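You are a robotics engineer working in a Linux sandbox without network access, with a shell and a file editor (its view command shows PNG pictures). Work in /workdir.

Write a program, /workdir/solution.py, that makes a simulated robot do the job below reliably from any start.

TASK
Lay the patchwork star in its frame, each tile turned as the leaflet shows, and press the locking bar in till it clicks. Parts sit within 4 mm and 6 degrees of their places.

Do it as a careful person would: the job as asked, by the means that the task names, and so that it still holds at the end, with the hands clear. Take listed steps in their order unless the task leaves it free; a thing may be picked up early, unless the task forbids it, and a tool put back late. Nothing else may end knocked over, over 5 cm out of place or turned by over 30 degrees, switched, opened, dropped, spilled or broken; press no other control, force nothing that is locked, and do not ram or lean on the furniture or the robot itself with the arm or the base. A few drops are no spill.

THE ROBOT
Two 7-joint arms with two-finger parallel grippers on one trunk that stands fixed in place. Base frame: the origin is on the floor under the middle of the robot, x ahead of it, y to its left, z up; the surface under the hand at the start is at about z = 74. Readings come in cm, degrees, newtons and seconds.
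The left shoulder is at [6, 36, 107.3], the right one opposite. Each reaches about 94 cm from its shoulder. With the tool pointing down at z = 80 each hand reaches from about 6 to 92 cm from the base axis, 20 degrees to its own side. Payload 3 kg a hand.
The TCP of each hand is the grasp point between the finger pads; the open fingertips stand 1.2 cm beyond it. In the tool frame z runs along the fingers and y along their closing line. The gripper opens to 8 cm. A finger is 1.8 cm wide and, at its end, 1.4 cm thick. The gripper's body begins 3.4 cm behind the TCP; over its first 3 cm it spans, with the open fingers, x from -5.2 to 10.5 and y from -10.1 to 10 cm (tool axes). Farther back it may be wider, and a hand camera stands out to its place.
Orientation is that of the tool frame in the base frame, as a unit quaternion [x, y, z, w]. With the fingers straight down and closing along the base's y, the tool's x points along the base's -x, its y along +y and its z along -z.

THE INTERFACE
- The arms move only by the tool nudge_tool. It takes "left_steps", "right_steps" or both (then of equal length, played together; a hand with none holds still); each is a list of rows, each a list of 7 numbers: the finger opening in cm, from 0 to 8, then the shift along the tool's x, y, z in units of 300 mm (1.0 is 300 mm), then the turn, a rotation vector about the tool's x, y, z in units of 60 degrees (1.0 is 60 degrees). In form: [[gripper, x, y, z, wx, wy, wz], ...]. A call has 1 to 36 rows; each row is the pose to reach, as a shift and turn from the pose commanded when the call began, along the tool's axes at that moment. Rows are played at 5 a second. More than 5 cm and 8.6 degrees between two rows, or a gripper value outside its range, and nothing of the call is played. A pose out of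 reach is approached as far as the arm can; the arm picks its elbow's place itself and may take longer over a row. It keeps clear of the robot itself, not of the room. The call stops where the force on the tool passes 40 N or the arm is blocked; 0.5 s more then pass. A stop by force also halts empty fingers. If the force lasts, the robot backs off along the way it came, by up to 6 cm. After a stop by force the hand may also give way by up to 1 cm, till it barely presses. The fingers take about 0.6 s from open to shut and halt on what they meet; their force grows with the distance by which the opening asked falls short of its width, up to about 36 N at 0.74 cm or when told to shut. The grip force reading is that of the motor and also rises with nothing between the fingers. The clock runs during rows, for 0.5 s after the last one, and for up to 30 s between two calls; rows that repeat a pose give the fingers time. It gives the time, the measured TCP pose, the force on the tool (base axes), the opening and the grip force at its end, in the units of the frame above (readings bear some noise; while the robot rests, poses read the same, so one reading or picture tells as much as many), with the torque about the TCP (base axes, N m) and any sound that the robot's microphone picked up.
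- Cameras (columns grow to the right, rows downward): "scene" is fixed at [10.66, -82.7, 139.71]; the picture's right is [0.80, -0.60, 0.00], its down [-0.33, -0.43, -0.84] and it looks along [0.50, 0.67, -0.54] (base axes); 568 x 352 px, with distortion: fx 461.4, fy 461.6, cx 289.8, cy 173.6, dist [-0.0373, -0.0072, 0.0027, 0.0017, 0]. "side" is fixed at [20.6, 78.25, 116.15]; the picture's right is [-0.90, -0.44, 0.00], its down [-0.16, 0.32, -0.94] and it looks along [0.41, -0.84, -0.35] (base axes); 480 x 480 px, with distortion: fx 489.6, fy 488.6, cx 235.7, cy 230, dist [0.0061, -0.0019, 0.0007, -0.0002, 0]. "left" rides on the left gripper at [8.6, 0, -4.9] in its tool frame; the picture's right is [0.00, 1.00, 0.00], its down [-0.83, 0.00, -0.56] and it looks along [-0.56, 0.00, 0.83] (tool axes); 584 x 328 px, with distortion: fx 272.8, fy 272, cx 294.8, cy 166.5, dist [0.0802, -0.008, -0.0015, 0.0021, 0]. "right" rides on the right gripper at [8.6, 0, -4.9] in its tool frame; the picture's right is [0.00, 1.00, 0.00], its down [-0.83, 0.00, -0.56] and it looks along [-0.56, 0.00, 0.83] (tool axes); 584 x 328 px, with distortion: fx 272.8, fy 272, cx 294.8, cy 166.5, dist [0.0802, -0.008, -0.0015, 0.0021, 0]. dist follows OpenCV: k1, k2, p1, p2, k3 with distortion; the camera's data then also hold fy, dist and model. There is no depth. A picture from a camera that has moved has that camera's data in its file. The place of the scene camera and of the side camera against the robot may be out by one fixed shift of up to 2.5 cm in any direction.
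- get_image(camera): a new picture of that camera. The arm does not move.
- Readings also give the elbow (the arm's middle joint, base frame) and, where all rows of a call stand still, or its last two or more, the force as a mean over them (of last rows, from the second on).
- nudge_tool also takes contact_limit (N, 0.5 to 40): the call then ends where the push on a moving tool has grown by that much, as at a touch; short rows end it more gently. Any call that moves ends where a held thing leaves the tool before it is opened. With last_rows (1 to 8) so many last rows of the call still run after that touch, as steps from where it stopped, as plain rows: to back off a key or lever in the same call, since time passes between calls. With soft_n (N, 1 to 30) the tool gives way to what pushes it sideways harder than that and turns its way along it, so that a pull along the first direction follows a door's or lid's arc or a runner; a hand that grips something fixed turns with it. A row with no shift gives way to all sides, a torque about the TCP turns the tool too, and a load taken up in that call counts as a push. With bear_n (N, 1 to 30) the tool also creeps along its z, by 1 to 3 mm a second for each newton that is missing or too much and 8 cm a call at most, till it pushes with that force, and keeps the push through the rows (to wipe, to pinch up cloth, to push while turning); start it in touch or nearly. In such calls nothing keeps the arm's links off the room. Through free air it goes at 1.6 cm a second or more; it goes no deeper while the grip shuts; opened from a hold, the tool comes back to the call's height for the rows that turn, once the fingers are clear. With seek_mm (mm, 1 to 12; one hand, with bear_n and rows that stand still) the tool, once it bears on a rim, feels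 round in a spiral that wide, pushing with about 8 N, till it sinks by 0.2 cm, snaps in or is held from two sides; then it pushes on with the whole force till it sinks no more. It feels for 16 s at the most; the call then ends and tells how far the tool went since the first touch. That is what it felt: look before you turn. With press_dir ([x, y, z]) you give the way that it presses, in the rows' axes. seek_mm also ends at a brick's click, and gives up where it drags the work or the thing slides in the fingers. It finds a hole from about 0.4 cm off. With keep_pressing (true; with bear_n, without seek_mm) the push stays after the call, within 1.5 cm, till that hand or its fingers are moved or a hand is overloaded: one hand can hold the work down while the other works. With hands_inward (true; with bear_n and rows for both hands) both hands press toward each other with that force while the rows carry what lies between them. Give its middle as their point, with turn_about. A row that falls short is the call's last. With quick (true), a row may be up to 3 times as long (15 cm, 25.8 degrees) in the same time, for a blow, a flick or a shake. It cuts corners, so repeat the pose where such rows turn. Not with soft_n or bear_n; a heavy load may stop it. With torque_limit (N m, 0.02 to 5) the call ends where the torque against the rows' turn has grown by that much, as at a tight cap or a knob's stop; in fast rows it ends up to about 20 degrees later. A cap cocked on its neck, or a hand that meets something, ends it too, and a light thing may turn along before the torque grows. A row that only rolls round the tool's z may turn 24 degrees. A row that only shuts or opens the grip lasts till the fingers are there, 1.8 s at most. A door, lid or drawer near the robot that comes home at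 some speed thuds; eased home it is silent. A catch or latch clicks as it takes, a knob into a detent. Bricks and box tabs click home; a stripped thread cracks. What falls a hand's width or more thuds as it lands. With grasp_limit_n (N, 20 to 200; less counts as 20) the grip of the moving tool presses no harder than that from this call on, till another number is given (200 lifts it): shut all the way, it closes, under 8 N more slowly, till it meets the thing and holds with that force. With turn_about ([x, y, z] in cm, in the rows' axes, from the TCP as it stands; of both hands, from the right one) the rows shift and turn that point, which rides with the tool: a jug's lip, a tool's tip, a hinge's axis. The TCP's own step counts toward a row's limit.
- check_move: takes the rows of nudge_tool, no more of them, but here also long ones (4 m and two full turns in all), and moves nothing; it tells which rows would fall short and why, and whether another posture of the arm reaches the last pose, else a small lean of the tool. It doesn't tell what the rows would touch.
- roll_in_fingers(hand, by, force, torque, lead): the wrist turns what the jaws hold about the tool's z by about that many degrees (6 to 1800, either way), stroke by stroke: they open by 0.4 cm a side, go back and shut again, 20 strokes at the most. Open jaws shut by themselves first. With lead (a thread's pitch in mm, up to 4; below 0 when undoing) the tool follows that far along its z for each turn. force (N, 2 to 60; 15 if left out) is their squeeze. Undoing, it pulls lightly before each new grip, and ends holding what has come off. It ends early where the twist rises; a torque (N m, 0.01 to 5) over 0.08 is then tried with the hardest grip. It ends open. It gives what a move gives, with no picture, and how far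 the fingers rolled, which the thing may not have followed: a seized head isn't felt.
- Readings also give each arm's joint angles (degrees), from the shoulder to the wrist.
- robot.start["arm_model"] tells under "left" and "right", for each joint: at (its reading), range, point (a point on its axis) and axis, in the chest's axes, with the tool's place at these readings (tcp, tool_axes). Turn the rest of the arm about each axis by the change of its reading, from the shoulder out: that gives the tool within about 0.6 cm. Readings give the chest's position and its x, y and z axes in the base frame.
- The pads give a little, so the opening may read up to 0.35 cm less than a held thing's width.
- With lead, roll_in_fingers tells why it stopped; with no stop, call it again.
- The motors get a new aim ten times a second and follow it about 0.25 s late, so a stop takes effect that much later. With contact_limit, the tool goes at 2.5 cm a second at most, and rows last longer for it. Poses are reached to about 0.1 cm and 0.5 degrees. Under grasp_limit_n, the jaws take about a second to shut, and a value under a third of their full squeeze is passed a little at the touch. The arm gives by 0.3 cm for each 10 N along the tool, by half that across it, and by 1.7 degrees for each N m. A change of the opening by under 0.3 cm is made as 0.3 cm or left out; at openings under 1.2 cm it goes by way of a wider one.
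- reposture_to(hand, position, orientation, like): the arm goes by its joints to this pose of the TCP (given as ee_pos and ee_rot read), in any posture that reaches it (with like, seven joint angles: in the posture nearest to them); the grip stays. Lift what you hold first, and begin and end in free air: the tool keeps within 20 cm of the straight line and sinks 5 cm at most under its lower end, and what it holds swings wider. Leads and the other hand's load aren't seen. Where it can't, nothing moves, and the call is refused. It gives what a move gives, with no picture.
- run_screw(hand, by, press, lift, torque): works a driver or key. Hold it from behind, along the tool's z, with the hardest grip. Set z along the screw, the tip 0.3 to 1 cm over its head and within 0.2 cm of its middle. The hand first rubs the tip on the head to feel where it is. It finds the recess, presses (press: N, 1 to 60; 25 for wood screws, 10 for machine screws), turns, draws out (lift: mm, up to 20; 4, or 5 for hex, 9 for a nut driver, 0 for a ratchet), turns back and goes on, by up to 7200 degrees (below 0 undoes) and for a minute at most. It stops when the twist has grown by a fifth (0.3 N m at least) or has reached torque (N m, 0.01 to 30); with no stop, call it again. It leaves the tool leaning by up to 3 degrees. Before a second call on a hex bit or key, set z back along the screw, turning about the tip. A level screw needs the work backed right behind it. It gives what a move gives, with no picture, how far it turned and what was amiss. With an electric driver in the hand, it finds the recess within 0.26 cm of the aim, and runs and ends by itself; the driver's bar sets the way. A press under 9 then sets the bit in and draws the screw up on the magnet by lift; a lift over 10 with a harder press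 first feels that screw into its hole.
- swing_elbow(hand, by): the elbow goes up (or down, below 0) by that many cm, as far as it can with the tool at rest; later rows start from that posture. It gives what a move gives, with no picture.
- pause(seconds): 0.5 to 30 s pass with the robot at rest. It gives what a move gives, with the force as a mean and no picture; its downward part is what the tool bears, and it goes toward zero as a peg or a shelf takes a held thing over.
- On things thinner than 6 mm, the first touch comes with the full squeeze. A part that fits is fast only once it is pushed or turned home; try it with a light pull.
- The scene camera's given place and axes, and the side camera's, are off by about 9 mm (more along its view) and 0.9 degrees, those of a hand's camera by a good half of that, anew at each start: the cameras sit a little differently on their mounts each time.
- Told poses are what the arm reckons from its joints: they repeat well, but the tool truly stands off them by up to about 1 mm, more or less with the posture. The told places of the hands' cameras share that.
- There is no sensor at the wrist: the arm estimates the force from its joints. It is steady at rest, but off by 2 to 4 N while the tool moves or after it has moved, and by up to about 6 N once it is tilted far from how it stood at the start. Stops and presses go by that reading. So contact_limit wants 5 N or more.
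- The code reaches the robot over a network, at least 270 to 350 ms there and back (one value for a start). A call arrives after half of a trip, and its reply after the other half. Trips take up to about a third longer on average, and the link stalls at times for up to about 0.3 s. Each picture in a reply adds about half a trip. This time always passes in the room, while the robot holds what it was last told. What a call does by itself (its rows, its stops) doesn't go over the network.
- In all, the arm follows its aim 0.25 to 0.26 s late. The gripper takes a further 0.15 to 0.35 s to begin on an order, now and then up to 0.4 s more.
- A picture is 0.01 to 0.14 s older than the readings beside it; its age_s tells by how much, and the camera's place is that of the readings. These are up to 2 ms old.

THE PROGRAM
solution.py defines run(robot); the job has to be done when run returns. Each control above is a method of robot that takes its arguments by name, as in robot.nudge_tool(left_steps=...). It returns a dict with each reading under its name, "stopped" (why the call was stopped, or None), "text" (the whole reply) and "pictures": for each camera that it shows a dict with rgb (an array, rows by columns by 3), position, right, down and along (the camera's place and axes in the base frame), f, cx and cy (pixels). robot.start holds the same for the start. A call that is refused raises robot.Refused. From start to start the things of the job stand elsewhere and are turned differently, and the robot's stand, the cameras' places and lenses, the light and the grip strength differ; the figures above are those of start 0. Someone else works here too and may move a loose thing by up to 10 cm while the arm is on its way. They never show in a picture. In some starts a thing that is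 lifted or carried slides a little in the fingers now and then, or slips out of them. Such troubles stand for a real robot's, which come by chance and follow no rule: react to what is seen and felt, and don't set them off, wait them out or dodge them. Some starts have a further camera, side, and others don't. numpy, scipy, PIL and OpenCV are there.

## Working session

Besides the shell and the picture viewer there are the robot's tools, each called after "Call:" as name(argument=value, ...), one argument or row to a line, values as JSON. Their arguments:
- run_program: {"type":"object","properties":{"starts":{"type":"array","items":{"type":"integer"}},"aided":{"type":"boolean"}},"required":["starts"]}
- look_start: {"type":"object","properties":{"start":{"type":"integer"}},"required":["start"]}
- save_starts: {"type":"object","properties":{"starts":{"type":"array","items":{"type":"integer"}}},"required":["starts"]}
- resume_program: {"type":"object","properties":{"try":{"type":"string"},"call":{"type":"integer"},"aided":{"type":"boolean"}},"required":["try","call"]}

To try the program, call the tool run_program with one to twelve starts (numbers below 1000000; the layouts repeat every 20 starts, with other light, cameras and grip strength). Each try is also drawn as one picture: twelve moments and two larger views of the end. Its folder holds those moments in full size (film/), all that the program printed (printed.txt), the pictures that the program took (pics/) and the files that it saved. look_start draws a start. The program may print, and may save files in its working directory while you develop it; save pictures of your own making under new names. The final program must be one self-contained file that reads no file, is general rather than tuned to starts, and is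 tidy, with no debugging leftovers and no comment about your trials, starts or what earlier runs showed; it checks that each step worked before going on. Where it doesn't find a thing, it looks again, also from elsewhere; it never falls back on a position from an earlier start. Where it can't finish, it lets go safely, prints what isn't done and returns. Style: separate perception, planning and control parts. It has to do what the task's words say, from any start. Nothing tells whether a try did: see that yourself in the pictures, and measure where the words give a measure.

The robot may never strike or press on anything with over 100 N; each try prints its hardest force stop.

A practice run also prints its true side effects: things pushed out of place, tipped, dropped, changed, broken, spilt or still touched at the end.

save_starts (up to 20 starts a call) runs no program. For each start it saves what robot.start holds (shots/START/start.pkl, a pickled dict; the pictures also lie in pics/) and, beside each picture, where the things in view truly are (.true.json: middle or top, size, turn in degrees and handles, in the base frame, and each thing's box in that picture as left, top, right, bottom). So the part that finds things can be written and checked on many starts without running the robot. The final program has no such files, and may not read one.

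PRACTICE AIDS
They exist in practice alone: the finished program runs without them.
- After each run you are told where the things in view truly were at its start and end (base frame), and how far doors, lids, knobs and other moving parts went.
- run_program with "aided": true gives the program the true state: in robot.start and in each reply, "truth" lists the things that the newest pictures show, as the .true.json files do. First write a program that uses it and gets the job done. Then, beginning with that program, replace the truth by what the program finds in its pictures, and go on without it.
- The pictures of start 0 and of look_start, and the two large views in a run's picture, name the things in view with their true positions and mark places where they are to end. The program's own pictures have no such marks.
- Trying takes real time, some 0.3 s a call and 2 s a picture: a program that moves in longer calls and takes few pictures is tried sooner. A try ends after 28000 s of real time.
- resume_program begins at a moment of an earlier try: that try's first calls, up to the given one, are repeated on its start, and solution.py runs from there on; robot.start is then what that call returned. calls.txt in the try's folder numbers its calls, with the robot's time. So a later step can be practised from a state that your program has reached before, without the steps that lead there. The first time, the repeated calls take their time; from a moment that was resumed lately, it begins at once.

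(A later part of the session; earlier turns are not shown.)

```bash
cd /workdir/dev/src; cat 50_reach.py 52_tiles_plan.py 70_arm.py
```

```text
# =============================================================================
# Planning: reach, routes and views
# =============================================================================
ROW_LENGTH, ROW_TURN = 4.0, 8.0


class Reach:
    """A plain model of one arm: how far it stretches and how far its wrist rolls."""

    def __init__(self, start, side):
        model = start["arm_model"][side]
        chest = pose(start["chest position"], np.array(start["chest axes"]).T)
        joints = apply(chest, model["point"])
        tool = chest @ pose(model["tcp"], np.array(model["tool_axes"]).T)
        wrist = apply(inverse(tool), joints[5])
        self.shoulder = joints[0]
        self.length = np.linalg.norm(joints[3] - joints[0]) + np.linalg.norm(joints[5] - joints[3])
        self.wrist_back, self.wrist_offset = -wrist[2], np.linalg.norm(wrist[:2])
        sense = -np.sign(chest[:3, :3] @ model["axis"][6] @ tool[:3, 2])
        self.rolls = np.sort(sense * np.array(model["range"][6]))

    def posture(self, p):
        """The stretch from shoulder to wrist, and the wrist's roll, for a tool pose."""
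        way = apply(p, -self.wrist_back * Z) - self.shoulder
        outward = unit(way - (way @ p[:3, 2]) * p[:3, 2])
        roll = math.degrees(math.atan2(-outward @ p[:3, 1], -outward @ p[:3, 0]))
        middle = self.rolls.mean()
        return np.linalg.norm(way - self.wrist_offset * outward), middle + wrap(roll - middle)

    def allows(self, p, slack=1.0):
        stretch, roll = self.posture(p)
        return (stretch < self.length - 0.8 * slack
                and self.rolls[0] + 4 * slack < roll < self.rolls[1] - 4 * slack)

    def heading(self, point):
        return math.degrees(math.atan2(point[1] - self.shoulder[1], point[0] - self.shoulder[0]))

    def coordinates(self, p):
        """Position, tilt and yaw of a tool pose, with the yaw counted the way the wrist turns."""
        swing = np.cross(-Z, p[:3, 2])
        tilt = unit(swing) * math.degrees(math.atan2(np.linalg.norm(swing), -p[2, 2]))
        yaw = yaw_of(rotation(tilt, -1.0) @ p[:3, :3] @ rotation(Y, 180))
        guess = self.heading(p[:3, 3]) + self.posture(p)[1]
        return np.concatenate([p[:3, 3], tilt, [guess + wrap(yaw - guess)]])

    def line(self, start, goal):
        """Poses from start to goal that keep the wrist within its range."""
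        a, b = self.coordinates(start), self.coordinates(goal)
        count = max(np.linalg.norm((b - a)[:3]) / ROW_LENGTH, np.linalg.norm((b - a)[3:]) / ROW_TURN)
        return [pose(c[:3], rotation(c[3:6], 1.0) @ tool_down(c[:3], c[6])[:3, :3])
                for c in np.linspace(a, b, int(1.05 * count) + 2)[1:]]


def find_route(reach, hand, room, start, goal):
    """A clear way for the hand between two poses: direct, or raised and drawn back."""
    margin = min(0.7, hand.gap(room, start), hand.gap(room, goal)) - 0.1
    for up, back in ((0, 0), (1.5, 0), (4, 0), (1.5, 6), (4, 12), (10, 6), (10, 20)):
        aside = shift(x=-back, z=up)
        stops = [start, aside @ start, aside @ goal, goal] if up else [start, goal]
        path = [p for a, b in zip(stops, stops[1:]) for p in reach.line(a, b)]
        halfway = [blend(a, b, 0.5) for a, b in zip([start] + path, path)]
        if (all(reach.allows(p, 0.0) for p in path)
                and all(hand.gap(room, p) >= margin for p in path + halfway)):
            return path
    return None


def viewing_pose(target, distance, yaw, lean):
    """The tool pose whose camera has the target in the part of its picture free of fingers."""
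    tool = tool_down((0, 0, 0), yaw, lean)
    spot = apply(tool @ CAMERA_MOUNT, distance * unit(Z - 0.08 * Y))
    return shift(*(np.asarray(target) - spot)) @ tool


def viewing_poses(reach, room, target, distance, yaws, leans):
    """Those of the views of a target that are within reach and clear of the room."""
    hand = Solids(hand_boxes(WIDE_OPEN))
    poses = (viewing_pose(target, distance, yaw, lean) for yaw in yaws for lean in leans)
    return (p for p in poses if reach.allows(p) and hand.gap(room, p) > 1.5)


# =============================================================================
# Planning: taking, laying and setting aside tiles
# =============================================================================
HOVER = 4.5            # the hand looks from this far before it grips
TILE_GRIP_DEPTH = 1.35
RELEASE_OPENING = TILE_SIZE + 0.6
LAY_PITCH = 4.43       # a little closer than the cells, which leaves room for the last tile and the bar
LAY_SHORT = 2.1        # a tile is set down this far before its cell, so the far finger has room
LAY_ASIDE = 0.6        # it comes down this far from its left neighbour, then slides up to it
CARRY_CLEARANCE = 0.9
LEAST_GAP = 0.15
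LEANS = (0, 8, -8, 16, -16, 25, -25, 34)


def fingertip_drop(tool):
    """How far the lowest corner of the fingertips lies under the TCP."""
    return -FINGERTIP * tool[2, 2] + FINGER_WIDTH / 2 * abs(tool[2, 0])


def top_grip(top_z, depth, yaw, lean):
    """The tool's pose, in a thing's axes, with the fingertips `depth` under its top."""
    tool = tool_down((0, 0, 0), yaw, lean)
    return shift(z=top_z - depth + fingertip_drop(tool)) @ tool


@dataclass
class Laying:
    """The tool's poses for putting a held tile down before its cell and pushing it home."""
    above: np.ndarray
    lowering: list
    pusher: np.ndarray


def pusher_pose(frame, tool, tile_place, direction):
    """Shut fingers, turned about like the tool, that touch a tile in the frame to push it along a direction."""
    local = squared(inverse(frame) @ tool, 1, direction)
    local[:3, 3] = tile_place - (TILE_HALF[0] + FINGER_THICKNESS) * direction
    local[2, 3] = TILE_HEIGHT - 1.1 + fingertip_drop(local)
    return frame @ local


def along_frame(frame, x=0.0, y=0.0, z=0.0):
    return shift(*(frame[:3, :3] @ (x, y, z)))


def plan_laying(scene, room, reach, cell, held):
    """How a tile that sits at `held` in the tool goes into its cell; None if it can't as it is held."""
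    frame, seat = scene.frame, cell.pose(LAY_PITCH)
    slide_height = FRAME_WALL + 0.25 if cell.column == 3 else 0.35
    for quarter in (0, 90, 180, 270) if cell.kind == "plain" else (0,):
        down = frame @ shift(x=-LAY_SHORT, z=0.03) @ seat @ turn(Z, quarter) @ inverse(held)
        if abs(down[:3, 1] @ frame[:3, 0]) < math.cos(math.radians(5)):
            continue
        above = along_frame(frame, y=-LAY_ASIDE, z=TILE_HEIGHT + CARRY_CLEARANCE) @ down
        pusher = pusher_pose(frame, down, seat[:3, 3], X)
        behind = along_frame(frame, x=-LAY_SHORT - 0.6) @ pusher
        if (all(reach.allows(p) for p in (above, down, pusher))
                and Solids(hand_boxes(RELEASE_OPENING)).gap(room, down) > 0.1
                and Solids(hand_boxes(0)).gap(room, behind) > LEAST_GAP):
            beside = shift(z=slide_height) @ down
            return Laying(above, [along_frame(frame, y=-LAY_ASIDE) @ beside, beside, down], pusher)
    return None


@dataclass
class Pick:
    """One way for one arm to grip a tile."""
    side: str
    tile: Tile
    grip: np.ndarray       # the tool's pose in the tile's axes
    opening: float = WIDE_OPEN
    cost: float = 0.0

    @property
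    def tool(self):
        return self.tile.pose @ self.grip

    @property
    def hover(self):
        return self.tool @ shift(z=-HOVER)

    def assess(self, room, reach):
        """Choose the opening and rate the grip; False if the hand doesn't get there."""
        if not (reach.allows(self.tool) and reach.allows(self.hover)):
            return False
        width = 2 * abs(self.grip[:3, 1]) @ TILE_HALF
        for play in (1.3, 0.7):
            self.opening = min(width + play, WIDE_OPEN)
            hand = Solids(hand_boxes(self.opening))
            gap = hand.gap(room, self.tool)
            if gap > LEAST_GAP and all(hand.gap(room, self.tool @ shift(z=-k)) > LEAST_GAP for k in (1.5, HOVER)):
                self.cost = (3 * max(0.4 - gap, 0) + (1.3 - play) + (180 - tilt_of(self.grip)) / 25
                             + (180 - tilt_of(self.tool)) / 50)
                return True
        return False


def flush_grips(depth=TILE_GRIP_DEPTH):
    return [top_grip(TILE_HALF[2], depth, yaw, lean) for lean in LEANS for yaw in (0, 90, 180, 270)]


def makeshift_grips(tile):
    """Shallow, upright or askew grips, good enough to move a tile to a better place."""
    levelled = inverse(tile.pose) @ level_pose(tile.pose[:3, 3], yaw_of(tile.pose))
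    yield from ((grip, 0.0) for grip in flush_grips())
    yield from ((grip, 1.0) for grip in flush_grips(0.7))
    for twist in (0, 12, -12, 24, -24):
        for depth in (TILE_GRIP_DEPTH, 0.8):
            yield from ((levelled @ turn(Z, twist) @ grip, 2.0 + abs(twist) / 8 + TILE_GRIP_DEPTH - depth)
                        for grip in flush_grips(depth))


def laying_grips(scene, reaches, cell, tile):
    """The arms and grips with which a tile can be laid straight into a cell."""
    room = scene.room(without=tile)
    return [(side, grip) for side, reach in reaches.items() for grip in flush_grips()
            if plan_laying(scene, room, reach, cell, inverse(grip))]


def direct_picks(scene, reaches, cell, tiles):
    picks = []
    usual = laying_grips(scene, reaches, cell, None)
    for tile in tiles:
        room = scene.room(without=tile)
        options = laying_grips(scene, reaches, cell, tile) if is_near_frame(scene, tile) else usual
        picks += [pick for pick in (Pick(side, tile, grip) for side, grip in options)
                  if pick.assess(room, reaches[pick.side])]
    return picks


def makeshift_picks(scene, reaches, tiles):
    picks = []
    for tile, (side, reach) in itertools.product(tiles, reaches.items()):
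        room, found = scene.room(without=tile), []
        for grip, drawback in makeshift_grips(tile):
            if len(found) >= 6:
                break
            pick = Pick(side, tile, grip)
            if pick.assess(room, reach):
                pick.cost += 10.0 + drawback
                found.append(pick)
        picks += found
    return picks


def is_near_frame(scene, tile):
    x, y, _ = apply(inverse(scene.frame), tile.pose[:3, 3])
    return FRAME_NEAR - 8.0 < x < FRAME_OUTER and abs(y) < FRAME_OUTER + 1.0


def tiles_in_the_way(scene, cell):
    """Loose tiles in the frame, on it, or where the fingers work at a cell."""
    x, y, _ = cell.pose()[:3, 3]
    zones = Solids([Box.spanning((FRAME_NEAR, FRAME_INNER), (-FRAME_INNER, FRAME_INNER), (0, 6)),
                    Box.spanning((x - 8.2, x), (y - 2.5, y + 2.5), (0.2, 6))])
    return [tile for tile in scene.loose if zones.gap(Solids([tile.box()]), scene.frame) < 0.1]


def resting_places(scene, room, near, use_frame):
    """Free level spots round the frame, the nearest first."""
    disc = Solids([Box(np.eye(4), np.array([3.2, 3.2, 0.5]))])
    spots = []
    for x, y in itertools.product(np.arange(-22.0, 10.0, 1.5), np.arange(-33.0, 33.5, 1.5)):
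        point = apply(scene.frame, (x, y, 0))
        ground = scene.ground(point, 3.3)
        in_front = x < 0 and abs(y) < FRAME_OUTER + 4 and x > FRAME_NEAR - 9
        if ground is not None and (use_frame or not (in_front or ground > scene.frame[2, 3] - 0.1)):
            spots.append(np.array([*point[:2], ground + TILE_HALF[2]]))
    spots.sort(key=lambda spot: np.linalg.norm(spot - near))
    return (spot for spot in spots if disc.gap(room, shift(*spot) @ shift(z=0.6)) > 0.9)


def plan_setting_aside(scene, reaches, side, tool, held, kind, cell):
    """Tool poses that put a held tile on a free spot, from where it can go into a cell of its kind."""
    room, reach = scene.room(), reaches[side]
    hand = Solids(hand_boxes(2 * abs(held[1, :3]) @ TILE_HALF + 1.0))
    needed = cell.kind == kind
    now = tool @ held
    level = level_pose(now[:3, 3], yaw_of(now))
    attitudes = [blend(level, now, share)[:3, :3] for share in (0.0, 0.5, 1.0)]
    for onward in (laying_grips(scene, reaches, cell, None) if needed else [], []):
        for spot in resting_places(scene, room, now[:3, 3], use_frame=bool(onward)):
            for axes, turned in itertools.product(attitudes, sorted(range(-150, 181, 30), key=abs)):
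                height = abs(axes[2]) @ TILE_HALF - TILE_HALF[2] + 0.05
                down = pose(spot + height * Z, rotation(Z, turned) @ axes) @ inverse(held)
                if not (reach.allows(down, 2.0) and hand.gap(room, down) > LEAST_GAP):
                    continue
                tile = Tile(kind, level_pose(spot, yaw_of(now) + turned))
                if not onward or any(is_easy(Pick(other, tile, grip), room, reaches[other])
                                     for other, grip in onward):
                    yield down
                    break


def is_easy(pick, room, reach):
    return reach.allows(pick.tool, 3.0) and pick.assess(room, reach) and pick.cost < 1.5


# =============================================================================
# Control: one arm
# =============================================================================
MAX_ROWS = 36


class Arm:
    """Moves one hand along poses in the base frame and reads its senses."""

    def __init__(self, robot, side):
        self.robot, self.side = robot, side
        self.reach = Reach(robot.start, side)
        self.camera = Camera()
        self.readings = robot.start
        self.aim = self.measured
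        self.opening = WIDE_OPEN

    @property
    def measured(self):
        axes = Rotation.from_quat(self.readings[f"{self.side}_ee_rot"]).as_matrix()
        return pose(self.readings[f"{self.side}_ee_pos"], axes)

    @property
    def gap(self):
        return self.readings[f"{self.side}_finger_gap"]

    @property
    def force(self):
        return np.array(self.readings[f"{self.side}_ft_force"])

    def look(self):
        picture = self.robot.get_image(camera=self.side)["pictures"][self.side]
        return View(picture, self.camera, self.gap)

    def steps(self, poses):
        rows = [[self.opening, *apply(inverse(self.aim), p[:3, 3]) / 30.0, *turn_between(self.aim, p) / 60.0]
                for p in poses]
        return {f"{self.side}_steps": np.array(rows).tolist()}

    def can_follow(self, path):
        """Ask the robot whether the arm gets along a path."""
        picks = np.unique(np.linspace(0, len(path) - 1, MAX_ROWS).round().astype(int))
        try:
            reply = self.robot.check_move(**self.steps([path[i] for i in picks]))
        except self.robot.Refused:
            return False
        return not any("would fall short" in key for key in reply)

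    def follow(self, waypoints, pace=ROW_LENGTH, opening=None, rest=1, **options):
        """Move through the waypoints, `pace` cm a row; tells whether the hand went all the way."""
        if opening is not None:
            self.opening = float(opening)
        poses, last = [], self.aim
        for waypoint in waypoints:
            distance, angle = separation(last, waypoint)
            count = max(math.ceil(distance / pace), math.ceil(angle / ROW_TURN), 1)
            poses += [blend(last, waypoint, k / count) for k in range(1, count + 1)]
            last = waypoint
        poses += [last] * rest
        while poses:
            turned = np.cumsum([separation(a, b)[1] for a, b in zip([self.aim] + poses, poses)])
            count = min(int((turned < 170).sum()), MAX_ROWS)
            part, poses = poses[:count], poses[count:]
            self.readings = self.robot.nudge_tool(**self.steps(part), **options)
            if self.readings["stopped"]:
                self.aim = pose(self.measured[:3, 3], min(part, key=self.remoteness)[:3, :3])
                return False
            self.aim = part[-1]
        return True

    def remoteness(self, p):
        distance, angle = separation(p, self.measured)
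        return distance + angle / 2

    def fly(self, waypoints, pace=ROW_LENGTH, opening=None):
        """Move through free air; there the readings tell where the hand's aim has drifted to."""
        whole = self.follow(waypoints, pace, opening)
        distance, angle = separation(self.aim, self.measured)
        self.aim = pose((self.measured if distance > 0.12 else self.aim)[:3, 3],
                        (self.measured if angle > 0.5 else self.aim)[:3, :3])
        return whole and distance < 1.0 and angle < 4.0

    def set_jaws(self, opening):
        self.follow([self.aim], opening=opening, rest=0)

    def reposture(self, goal):
        """Go to a pose by the joints, where the arm's posture allows no straight way."""
        try:
            self.readings = self.robot.reposture_to(
                hand=self.side, position=goal[:3, 3].tolist(),
                orientation=Rotation.from_matrix(goal[:3, :3]).as_quat().tolist(),
                like=list(self.robot.start[f"{self.side}_joint angles"]))
        except self.robot.Refused:
            return
        self.aim = self.measured
```

```bash
cd /workdir/dev/src; cat 72_workplace.py 74_tile_layer.py 90_run.py; cat ../debug.py ../lib.py ../build.sh
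```

```text
# =============================================================================
# Control: moving about and looking round
# =============================================================================
OUTWARD = {"left": 1, "right": -1}
SURVEY_HEIGHT = 30.0   # over the table; the fingers then pass above everything on it
SURVEY_STOPS = ((46, 12), (70, 16), (70, 42), (52, 40))
PARKING = (45, 45)
CALIBRATION_VIEWS = ((0, -20, 22), (90, 12, 19), (0, 12, 19), (-90, 15, 19), (-170, 20, 21))


class Setback(Exception):
    """A step didn't work; the hand is empty and the step can be planned anew."""


class Workplace:
    """Both arms and what they know of the scene."""

    def __init__(self, robot):
        self.arms = {side: Arm(robot, side) for side in OUTWARD}
        self.reaches = {side: arm.reach for side, arm in self.arms.items()}
        self.scene = Scene()

    def overhead(self, side, place, lean=0.0):
        return tool_down((place[0], OUTWARD[side] * place[1], self.scene.table_z + SURVEY_HEIGHT), 0, lean)

    def is_parked(self, side):
        return separation(self.arms[side].aim, self.overhead(side, PARKING))[0] < 2.0

    def travel(self, arm, goal, opening=None, load=None):
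        """Take the hand through free air to a pose; tells whether it got there."""
        boxes = hand_boxes(max(arm.opening, opening or 0.0)) + ([] if load is None else [load])
        path = find_route(arm.reach, Solids(boxes), self.scene.room(), arm.aim, goal)
        return path is not None and arm.can_follow(path) and arm.fly(path, opening=opening)

    def park(self, side):
        arm, goal = self.arms[side], self.overhead(side, PARKING)
        if self.is_parked(side) or self.travel(arm, goal, WIDE_OPEN):
            return
        arm.fly([shift(x=-3.0, z=8.0) @ arm.aim], pace=2.0)
        if not self.travel(arm, goal, WIDE_OPEN):
            arm.reposture(goal)

    def use(self, side):
        """The arm of one side, with the other one out of its way."""
        for other in self.arms:
            if other != side:
                self.park(other)
        return self.arms[side]

    def look_at(self, arm, target, distance, leans=(12, 0, -12, -25), yaws=None):
        """A view of a point, turning the hand as little as it can; None if there is no way to get one."""
        if yaws is None:
            now = yaw_of(arm.aim @ turn(Y, 180))
            yaws = [now + turned for turned in (0, 30, -30, 60, -60, 90, -90, 135, -135)]
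        poses = viewing_poses(arm.reach, self.scene.room(), target, distance, yaws, leans)
        for goal in itertools.islice(poses, 3):
            if self.travel(arm, goal, WIDE_OPEN):
                return arm.look()
        return None

    def overview(self, aside=(0, 0)):
        """Pictures of the whole table from both hands."""
        views = []
        for side in sorted(self.arms, key=self.is_parked):
            arm = self.use(side)
            for stop in SURVEY_STOPS:
                if self.travel(arm, self.overhead(side, np.add(stop, aside), 15), WIDE_OPEN):
                    views.append(arm.look())
        return views

    def calibration_views(self, side):
        """Close views, from all round, of the thickest group of tiles on this arm's side."""
        arm = self.use(side)
        places = np.array([tile.pose[:3, 3] for tile in self.scene.loose])
        if not len(places):
            return []
        comfortable = np.array([58.0, 22.0 * OUTWARD[side], 0.0])
        grid = [comfortable + (x, y, self.scene.tile_top_z) for x in range(-6, 13, 3) for y in range(-12, 13, 3)]
        target = max(grid, key=lambda spot: ramp(np.linalg.norm(places - spot, axis=1), 14, 8).sum()
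                     - 0.08 * np.linalg.norm((spot - comfortable)[:2]))
        views = [self.look_at(arm, target, distance, (lean, lean - 15, lean - 30),
                              [arm.reach.heading(target) + OUTWARD[side] * roll])
                 for roll, lean, distance in CALIBRATION_VIEWS]
        return [view for view in views if view is not None]

    def survey(self):
        """Find everything, and calibrate the hands' cameras on the tiles."""
        scene, views = self.scene, []
        for aside in ((0, 0), (-6, 7), (5, -7)):
            views += self.overview(aside)
            if scene.find_fixtures(views) and scene.leaflet is not None:
                break
        if scene.frame is None or scene.mat is None:
            raise Setback("the frame was not found")
        scene.find_tiles(views, [])
        close = [view for side in sorted(self.arms, key=self.is_parked) for view in self.calibration_views(side)]
        scene.find_tiles(views + close, [arm.camera for arm in self.arms.values()])
        scene.find_fixtures(views)
        scene.track_frame(views + close)
        scene.bar = spot_bar(views, SEARCH_XS, SEARCH_YS, scene.table_z + 2.0, scene.screens())

    def search(self, aside=(0, 0)):
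        """Look over the whole table again, since something isn't where it was."""
        scene, views = self.scene, self.overview(aside)
        if not scene.track_frame(views):
            scene.find_fixtures(views)
        scene.find_tiles(views, [])
        scene.bar = spot_bar(views, SEARCH_XS, SEARCH_YS, scene.table_z + 2.0, scene.screens())

    def find_frame(self, arm):
        raise Setback("the frame moved")


# =============================================================================
# Control: laying the tiles
# =============================================================================
TOUCH = 10.0           # N; a move that isn't meant to meet anything ends at this push
TILE_SQUEEZE = 3.5     # the opening asked for when a tile is gripped
ATTEMPTS = 12


class TileLayer:
    def __init__(self, workplace):
        self.place, self.scene = workplace, workplace.scene
        self.failed = []

    def fill(self, cell):
        """Lay the right tile in a cell; tells whether it lies there."""
        for attempt in range(ATTEMPTS):
            try:
                self.bring_tile(cell, attempt)
            except Setback as setback:
                print(f"{cell}: {setback}")
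            if cell in self.scene.laid:
                return True
        return False

    def choose(self, cell):
        """Ways to take the next tile, the best first; tiles that lie in the way go first."""
        scene, reaches = self.scene, self.place.reaches
        tiles = tiles_in_the_way(scene, cell) or [tile for tile in scene.loose if tile.kind == cell.kind]

        def cost(pick):
            tried = sum(side == pick.side and np.linalg.norm(tool - pick.tool) < 0.6 for side, tool in self.failed)
            return (pick.cost + 20 * tried + 0.5 * self.place.is_parked(pick.side)
                    - 3 * is_near_frame(scene, pick.tile) + np.linalg.norm((pick.tool - scene.frame)[:2, 3]) / 100)

        picks = direct_picks(scene, reaches, cell, [tile for tile in tiles if tile.kind == cell.kind])
        if min(map(cost, picks), default=99) > 8:
            picks += makeshift_picks(scene, reaches, tiles)
        return sorted(picks, key=cost)

    def bring_tile(self, cell, attempt):
        """Take a tile, and lay it in the cell or else put it where it is easier to take."""
        picks = self.choose(cell)
        if not picks:
            self.place.search(aside=(-3 * (attempt % 3), 4 * (attempt % 3)))
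            raise Setback("no such tile was at hand")
        pick = next((pick for pick in picks[:8] if self.approach(pick)), None)
        if pick is None:
            raise Setback("the hand didn't get to a tile")
        arm, kind = self.place.arms[pick.side], pick.tile.kind
        held = self.take(arm, pick)
        if kind != cell.kind or not self.lay(arm, cell, held):
            self.set_aside(arm, kind, self.inspect(arm, kind, held)[0] if kind == cell.kind else held, cell)

    def approach(self, pick):
        arrived = self.place.travel(self.place.use(pick.side), pick.hover, pick.opening)
        if not arrived:
            self.failed.append((pick.side, pick.tool))
        return arrived

    def take(self, arm, pick):
        """Look, grip and lift; gives the tile's pose in the tool."""
        scene, tile = self.scene, pick.tile
        scene.update_tiles(arm.look(), tile.pose[:3, 3], 9.0)
        if tile not in scene.loose:
            self.look_round(arm, tile.pose[:3, 3])
            raise Setback("the tile was not where it had been seen")
        if not pick.assess(scene.room(without=tile), arm.reach) or not arm.fly([pick.hover], opening=pick.opening):
            self.failed.append((pick.side, pick.tool))
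            raise Setback("seen from near, the grip had no room")
        arm.follow([pick.tool], pace=0.5, contact_limit=TOUCH)
        gripped = separation(arm.aim, pick.tool)[0] < 0.55
        if gripped:
            arm.set_jaws(TILE_SQUEEZE)
        if not (gripped and self.is_holding(arm)):
            self.failed.append((pick.side, pick.tool))
            arm.set_jaws(pick.opening)
            arm.fly([pick.hover], pace=1.0)
            self.look_round(arm, tile.pose[:3, 3])
            raise Setback("the fingers didn't get hold of the tile")
        held = inverse(arm.aim) @ tile.pose
        scene.loose.remove(tile)
        carry_z = scene.frame[2, 3] + TILE_HEIGHT + CARRY_CLEARANCE
        lift = max(carry_z - tile.box().corners()[:, 2].min(), 1.5)
        arm.fly([shift(z=lift) @ arm.aim], pace=1.0)
        return self.inspect(arm, tile.kind, held)[0]

    @staticmethod
    def is_holding(arm):
        return TILE_SQUEEZE + 0.35 < arm.gap < 6.6

    def check_hold(self, arm):
        if not self.is_holding(arm):
            below = arm.aim[:3, 3] * (1, 1, 0) + self.scene.tile_top_z * Z
            arm.fly([shift(z=3.0) @ arm.aim], pace=1.0)
            self.look_round(arm, below)
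            raise Setback("the tile slipped out of the fingers")

    def inspect(self, arm, kind, held):
        """The held tile's pose in the tool as the camera sees it now, and that view without the tile."""
        self.check_hold(arm)
        view = arm.look()
        seen = measure_held(view, kind, held)
        held = held if seen is None else seen
        view.hide(Box(view.tool @ held, TILE_HALF), 0.2)
        return held, view

    def look_round(self, arm, point):
        view = self.place.look_at(arm, point, 26.0)
        if view is not None:
            self.scene.update_tiles(view, point, 15.0)

    def lay(self, arm, cell, held):
        """Put the held tile in its cell; False, with the tile still held, if that can't be done."""
        scene = self.scene
        for _ in range(4):
            laying = plan_laying(scene, scene.room(), arm.reach, cell, held)
            if laying is None or not self.place.travel(arm, laying.above, load=Box(held, TILE_HALF)):
                self.check_hold(arm)
                return False
            held, view = self.inspect(arm, cell.kind, held)
            if not scene.track_frame([view]):
                self.place.find_frame(arm)
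                continue
            laying = plan_laying(scene, scene.room(), arm.reach, cell, held)
            if laying is not None and self.lower(arm, laying):
                self.release(arm)
                self.push_home(arm, cell, laying.pusher)
                return True
        return False

    def lower(self, arm, laying):
        """Bring the tile down beside its neighbour and slide it up to that; False if it met something."""
        low, beside, down = laying.lowering
        arm.fly([laying.above], pace=1.0)
        reached = arm.follow([low], pace=0.5, contact_limit=TOUCH)
        if reached or separation(arm.aim, low)[0] < 0.15:
            arm.follow([beside], pace=0.3, contact_limit=TOUCH)
            arm.follow([shift(z=down[2, 3] - arm.aim[2, 3]) @ arm.aim], pace=0.3, contact_limit=TOUCH)
        self.check_hold(arm)
        if arm.measured[2, 3] - down[2, 3] < 0.3 and separation(arm.aim, down)[0] < 0.5:
            return True
        arm.fly([shift(z=laying.above[2, 3] - arm.aim[2, 3]) @ arm.aim], pace=0.7)
        return False

    @staticmethod
    def release(arm, rise=2.2):
        arm.set_jaws(max(arm.gap + 0.7, RELEASE_OPENING))
        arm.fly([shift(z=rise) @ arm.aim], pace=0.8)

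    def push(self, arm, pusher, direction, run_up):
        """Come down behind a tile with shut fingers, push it to the pusher's pose and draw off."""
        back = self.scene.frame[:3, :3] @ -direction
        behind = shift(*(run_up * back)) @ pusher
        arm.fly([shift(z=2.0) @ behind], pace=2.0, opening=0.0)
        if arm.follow([behind], pace=0.5, rest=0, contact_limit=TOUCH):
            arm.follow([pusher], pace=0.4, rest=2, contact_limit=TOUCH)
        drawn = shift(*(0.4 * back)) @ arm.aim
        arm.fly([drawn, shift(z=3.0) @ drawn], pace=1.0)

    def push_home(self, arm, cell, pusher):
        """Push the tile into its cell and look whether it lies there."""
        scene, seat = self.scene, cell.pose(LAY_PITCH)
        self.push(arm, pusher, X, LAY_SHORT + 0.6)
        view = self.place.look_at(arm, apply(scene.frame, seat[:3, 3]), 17.0)
        scene.track_frame([view])
        found = scene.measure_laid(view, cell, seat)
        if found is None:
            self.look_round(arm, scene.frame[:3, 3])
            raise Setback("the tile was not seen in its cell")
        scene.laid[cell] = found

    def set_aside(self, arm, kind, held, cell):
        scene = self.scene
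        plans = plan_setting_aside(scene, self.place.reaches, arm.side, arm.aim, held, kind, cell)
        for down in itertools.islice(plans, 6):
            above = shift(z=max(arm.aim[2, 3] - down[2, 3], 3.0)) @ down
            if self.place.travel(arm, above, load=Box(held, TILE_HALF)):
                arm.follow([down], pace=0.5, contact_limit=TOUCH)
                self.check_hold(arm)
                if arm.aim[2, 3] - down[2, 3] < 0.6:
                    break
                arm.fly([above], pace=1.0)
            self.check_hold(arm)
        else:
            arm.follow([shift(z=-6.0) @ arm.aim], pace=0.5, contact_limit=TOUCH)
        rest = arm.aim @ held
        self.release(arm, rise=4.0)
        middle = rest[:3, 3] * (1, 1, 0) + (scene.ground(rest[:3, 3]) or scene.frame[2, 3]) * Z + TILE_HALF[2] * Z
        scene.loose.append(Tile(kind, level_pose(middle, yaw_of(rest))))


def run(robot):
    place = Workplace(robot)
    place.survey()
    layer = TileLayer(place)
    for cell in CELLS:
        if not layer.fill(cell):
            break


# ---- dev only: logging
import pickle as _pk, time as _tm
_LOG=open('log.txt','w'); _PICS=open('pics.pk','wb'); _N=[0,0]
np.set_printoptions(precision=2,suppress=True,linewidth=220)
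def log(*a): _LOG.write(' '.join(map(str,a))+'\n'); _LOG.flush()
def ps(p): return 'None' if p is None else '(%.2f %.2f %.2f y%.1f t%.1f)'%(*p[:3,3],yaw_of(p),tilt_of(p))
def ts(p): return '(%.2f %.2f %.2f y%.0f t%.0f)'%(*p[:3,3],yaw_of(p@turn(Y,180)),180-tilt_of(p))
class _Spy:
    def __init__(s,r): s.r=r; s.start=r.start; s.Refused=r.Refused
    def __getattr__(s,k):
        f=getattr(s.r,k)
        def g(**kw):
            _N[1]+=1; o=f(**kw)
            if k=='check_move' and any('short' in x for x in o): log('  #%d check'%_N[1],o['text'][:400].replace('\n',' | '))
            return o
        return g
_look=Arm.look
def _look2(self):
    picture=self.robot.get_image(camera=self.side)['pictures'][self.side]
    _pk.dump((self.side,picture,self.gap,self.camera.correction),_PICS); _PICS.flush()
    log('  #%d pic %d'%(_N[1],_N[0]),self.side); _N[0]+=1
    return View(picture,self.camera,self.gap)
Arm.look=_look2
_follow=Arm.follow
def _follow2(self,waypoints,*a,**k):
    goal=waypoints[-1]; r=_follow(self,waypoints,*a,**k); R=self.readings; m=self.measured
    log('  #%d %.0fs'%(_N[1],R['clock']),self.side[0],ts(goal),'e',m[:3,3]-goal[:3,3],'%.1f'%separation(m,goal)[1],'F',self.force,'gap %.2f/%.1f'%(self.gap,self.opening),'q7 %.0f/%.0f'%(R[self.side+'_joint angles'][6],self.reach.posture(m)[1]),(R['stopped'] or '')[:110],R.get('heard',''))
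    return r
Arm.follow=_follow2
def _wrap(owner,name,before=None,after=None):
    f=getattr(owner,name) if owner else globals()[name]
    def g(*a,**k):
        if before: log(name,before(*a,**k))
        r=f(*a,**k)
        if after: log(name,'->',after(r,*a,**k))
        return r
    setattr(owner,name,g) if owner else globals().__setitem__(name,g)
def _dump(sc): return 'tz %.2f frame %s leaflet %s bar %s\n'%(sc.table_z,ps(sc.frame),ps(sc.leaflet),ps(sc.bar))+' '.join(t.kind[:3]+ps(t.pose) for t in sc.loose)
def _held(p): return 'None' if p is None else '%s z-axis %s x-axis %s'%(p[:3,3],p[:3,2],p[:3,0])
_wrap(Workplace,'survey',after=lambda r,s:_dump(s.scene))
_wrap(Workplace,'search',after=lambda r,s,*a,**k:_dump(s.scene))
_wrap(Workplace,'travel',after=None)
_wrap(TileLayer,'bring_tile',before=lambda s,c,a:'======== %s attempt %d'%(c,a))
_wrap(TileLayer,'approach',before=lambda s,p:'%s %s %s cost %.1f open %.1f'%(p.side,p.tile.kind,ps(p.tile.pose),p.cost,p.opening))
_wrap(TileLayer,'set_aside',before=lambda *a:'')
_wrap(Scene,'update_tiles',after=lambda r,s,v,c,rad:' '.join(t.kind[:3]+ps(t.pose) for t in s.loose if np.linalg.norm((t.pose[:3,3]-c)[:2])<rad+4))
_wrap(None,'measure_held',after=lambda r,v,k,e:_held(r)+' was '+_held(e))
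_wrap(Scene,'track_frame',after=lambda r,s,v:'%s %s'%(r,ps(s.frame)))
_wrap(Scene,'measure_laid',after=lambda r,s,v,c,e:'None' if r is None else 'off %s %.1f'%((r-c.pose())[:2,3],wrap(yaw_of(r)-c.yaw)))
_print=print
def print(*a): log('PRINT',*a); _print(*a)
_run=run
def run(robot):
    try: _run(_Spy(robot))
    except Exception:
        import traceback; log(traceback.format_exc()); raise
import glob,os,pickle,json,sys,time
_src=''.join(open(f).read() for f in sorted(glob.glob('/workdir/dev/src/*.py')))
open('/tmp/_all.py','w').write(_src)
exec(compile(_src,'/tmp/_all.py','exec'))
np.set_printoptions(precision=2,suppress=True,linewidth=200)
def truth(s):
    T={}
    for f in glob.glob(f'/workdir/shots/{s%20}/pics/*.true.json'):
        for t in json.load(open(f))['things']: T[tuple(t['centre'])]=t
    return list(T.values())
def xviews(run):
    cams={'left':Camera(),'right':Camera()}
    return cams,[(c,View(p,cams[c],8.0)) for c,p,_ in pickle.load(open(run+'/pics.pkl','rb')) if c in cams]
def canvas(v,sc=2):
    im=np.clip(v.rgb[:,:,::-1],0,255).astype(np.uint8).copy(); im[v.free==0]//=2
    return cv2.resize(im,None,fx=sc,fy=sc,interpolation=cv2.INTER_CUBIC)
def line(im,v,a,b,col,sc=2):
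    u=(v.project(np.array([a,b]))+0.5)*sc-0.5
    if abs(u).max()<5000: cv2.line(im,tuple((u[0]*16).astype(int).tolist()),tuple((u[1]*16).astype(int).tolist()),col,1,cv2.LINE_AA,4)
def drawbox(im,v,b,col=(0,255,0),sc=2,top=False):
    c=b.corners()
    for i in range(8):
        for k in(1,2,4):
            if not i&k and (not top or i&1): line(im,v,c[i],c[i|k],col,sc)
def sheet(ims,name='sheet',cols=2,flip=True):
    ims=[i[::-1,::-1] if flip else i for i in ims]
    while len(ims)%cols: ims.append(ims[0]*0)
    cv2.imwrite(f'/workdir/view/{name}.png',np.vstack([np.hstack(ims[i:i+cols]) for i in range(0,len(ims),cols)]))
def stream(run):
    out=[]
    with open(run+'/pics.pk','rb') as f:
        while True:
            try: out.append(pickle.load(f))
            except EOFError: return out
def views(run,corrected=True,only=None):
    cams={'left':Camera(),'right':Camera()}; S=stream(run)
    if corrected:
        for c,p,g,k in S: cams[c].correction=k
    V=[]
    for i,(c,p,g,k) in enumerate(S):
        V.append(View(p,cams[c],g) if only is None or i in only or i<18 else None)
    return cams,V
def survey(s): return views(f'/workdir/runs/{6+s//10:03d}_start{s}',False)
def scene_views(s):
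    SC=pickle.load(open('/workdir/dev/scenes.pkl','rb'))[s]; cams,V=survey(s)
    for k in cams: cams[k].correction=SC['cams'][k]
    return SC,V
#!/bin/bash
# build.sh [extra files...]  -> solution.py
cd /workdir
cat dev/src/*.py "$@" | python3 -c "import sys; print(sys.stdin.read().rstrip())" > solution.py
python3 -m py_compile solution.py && wc -l solution.py
```

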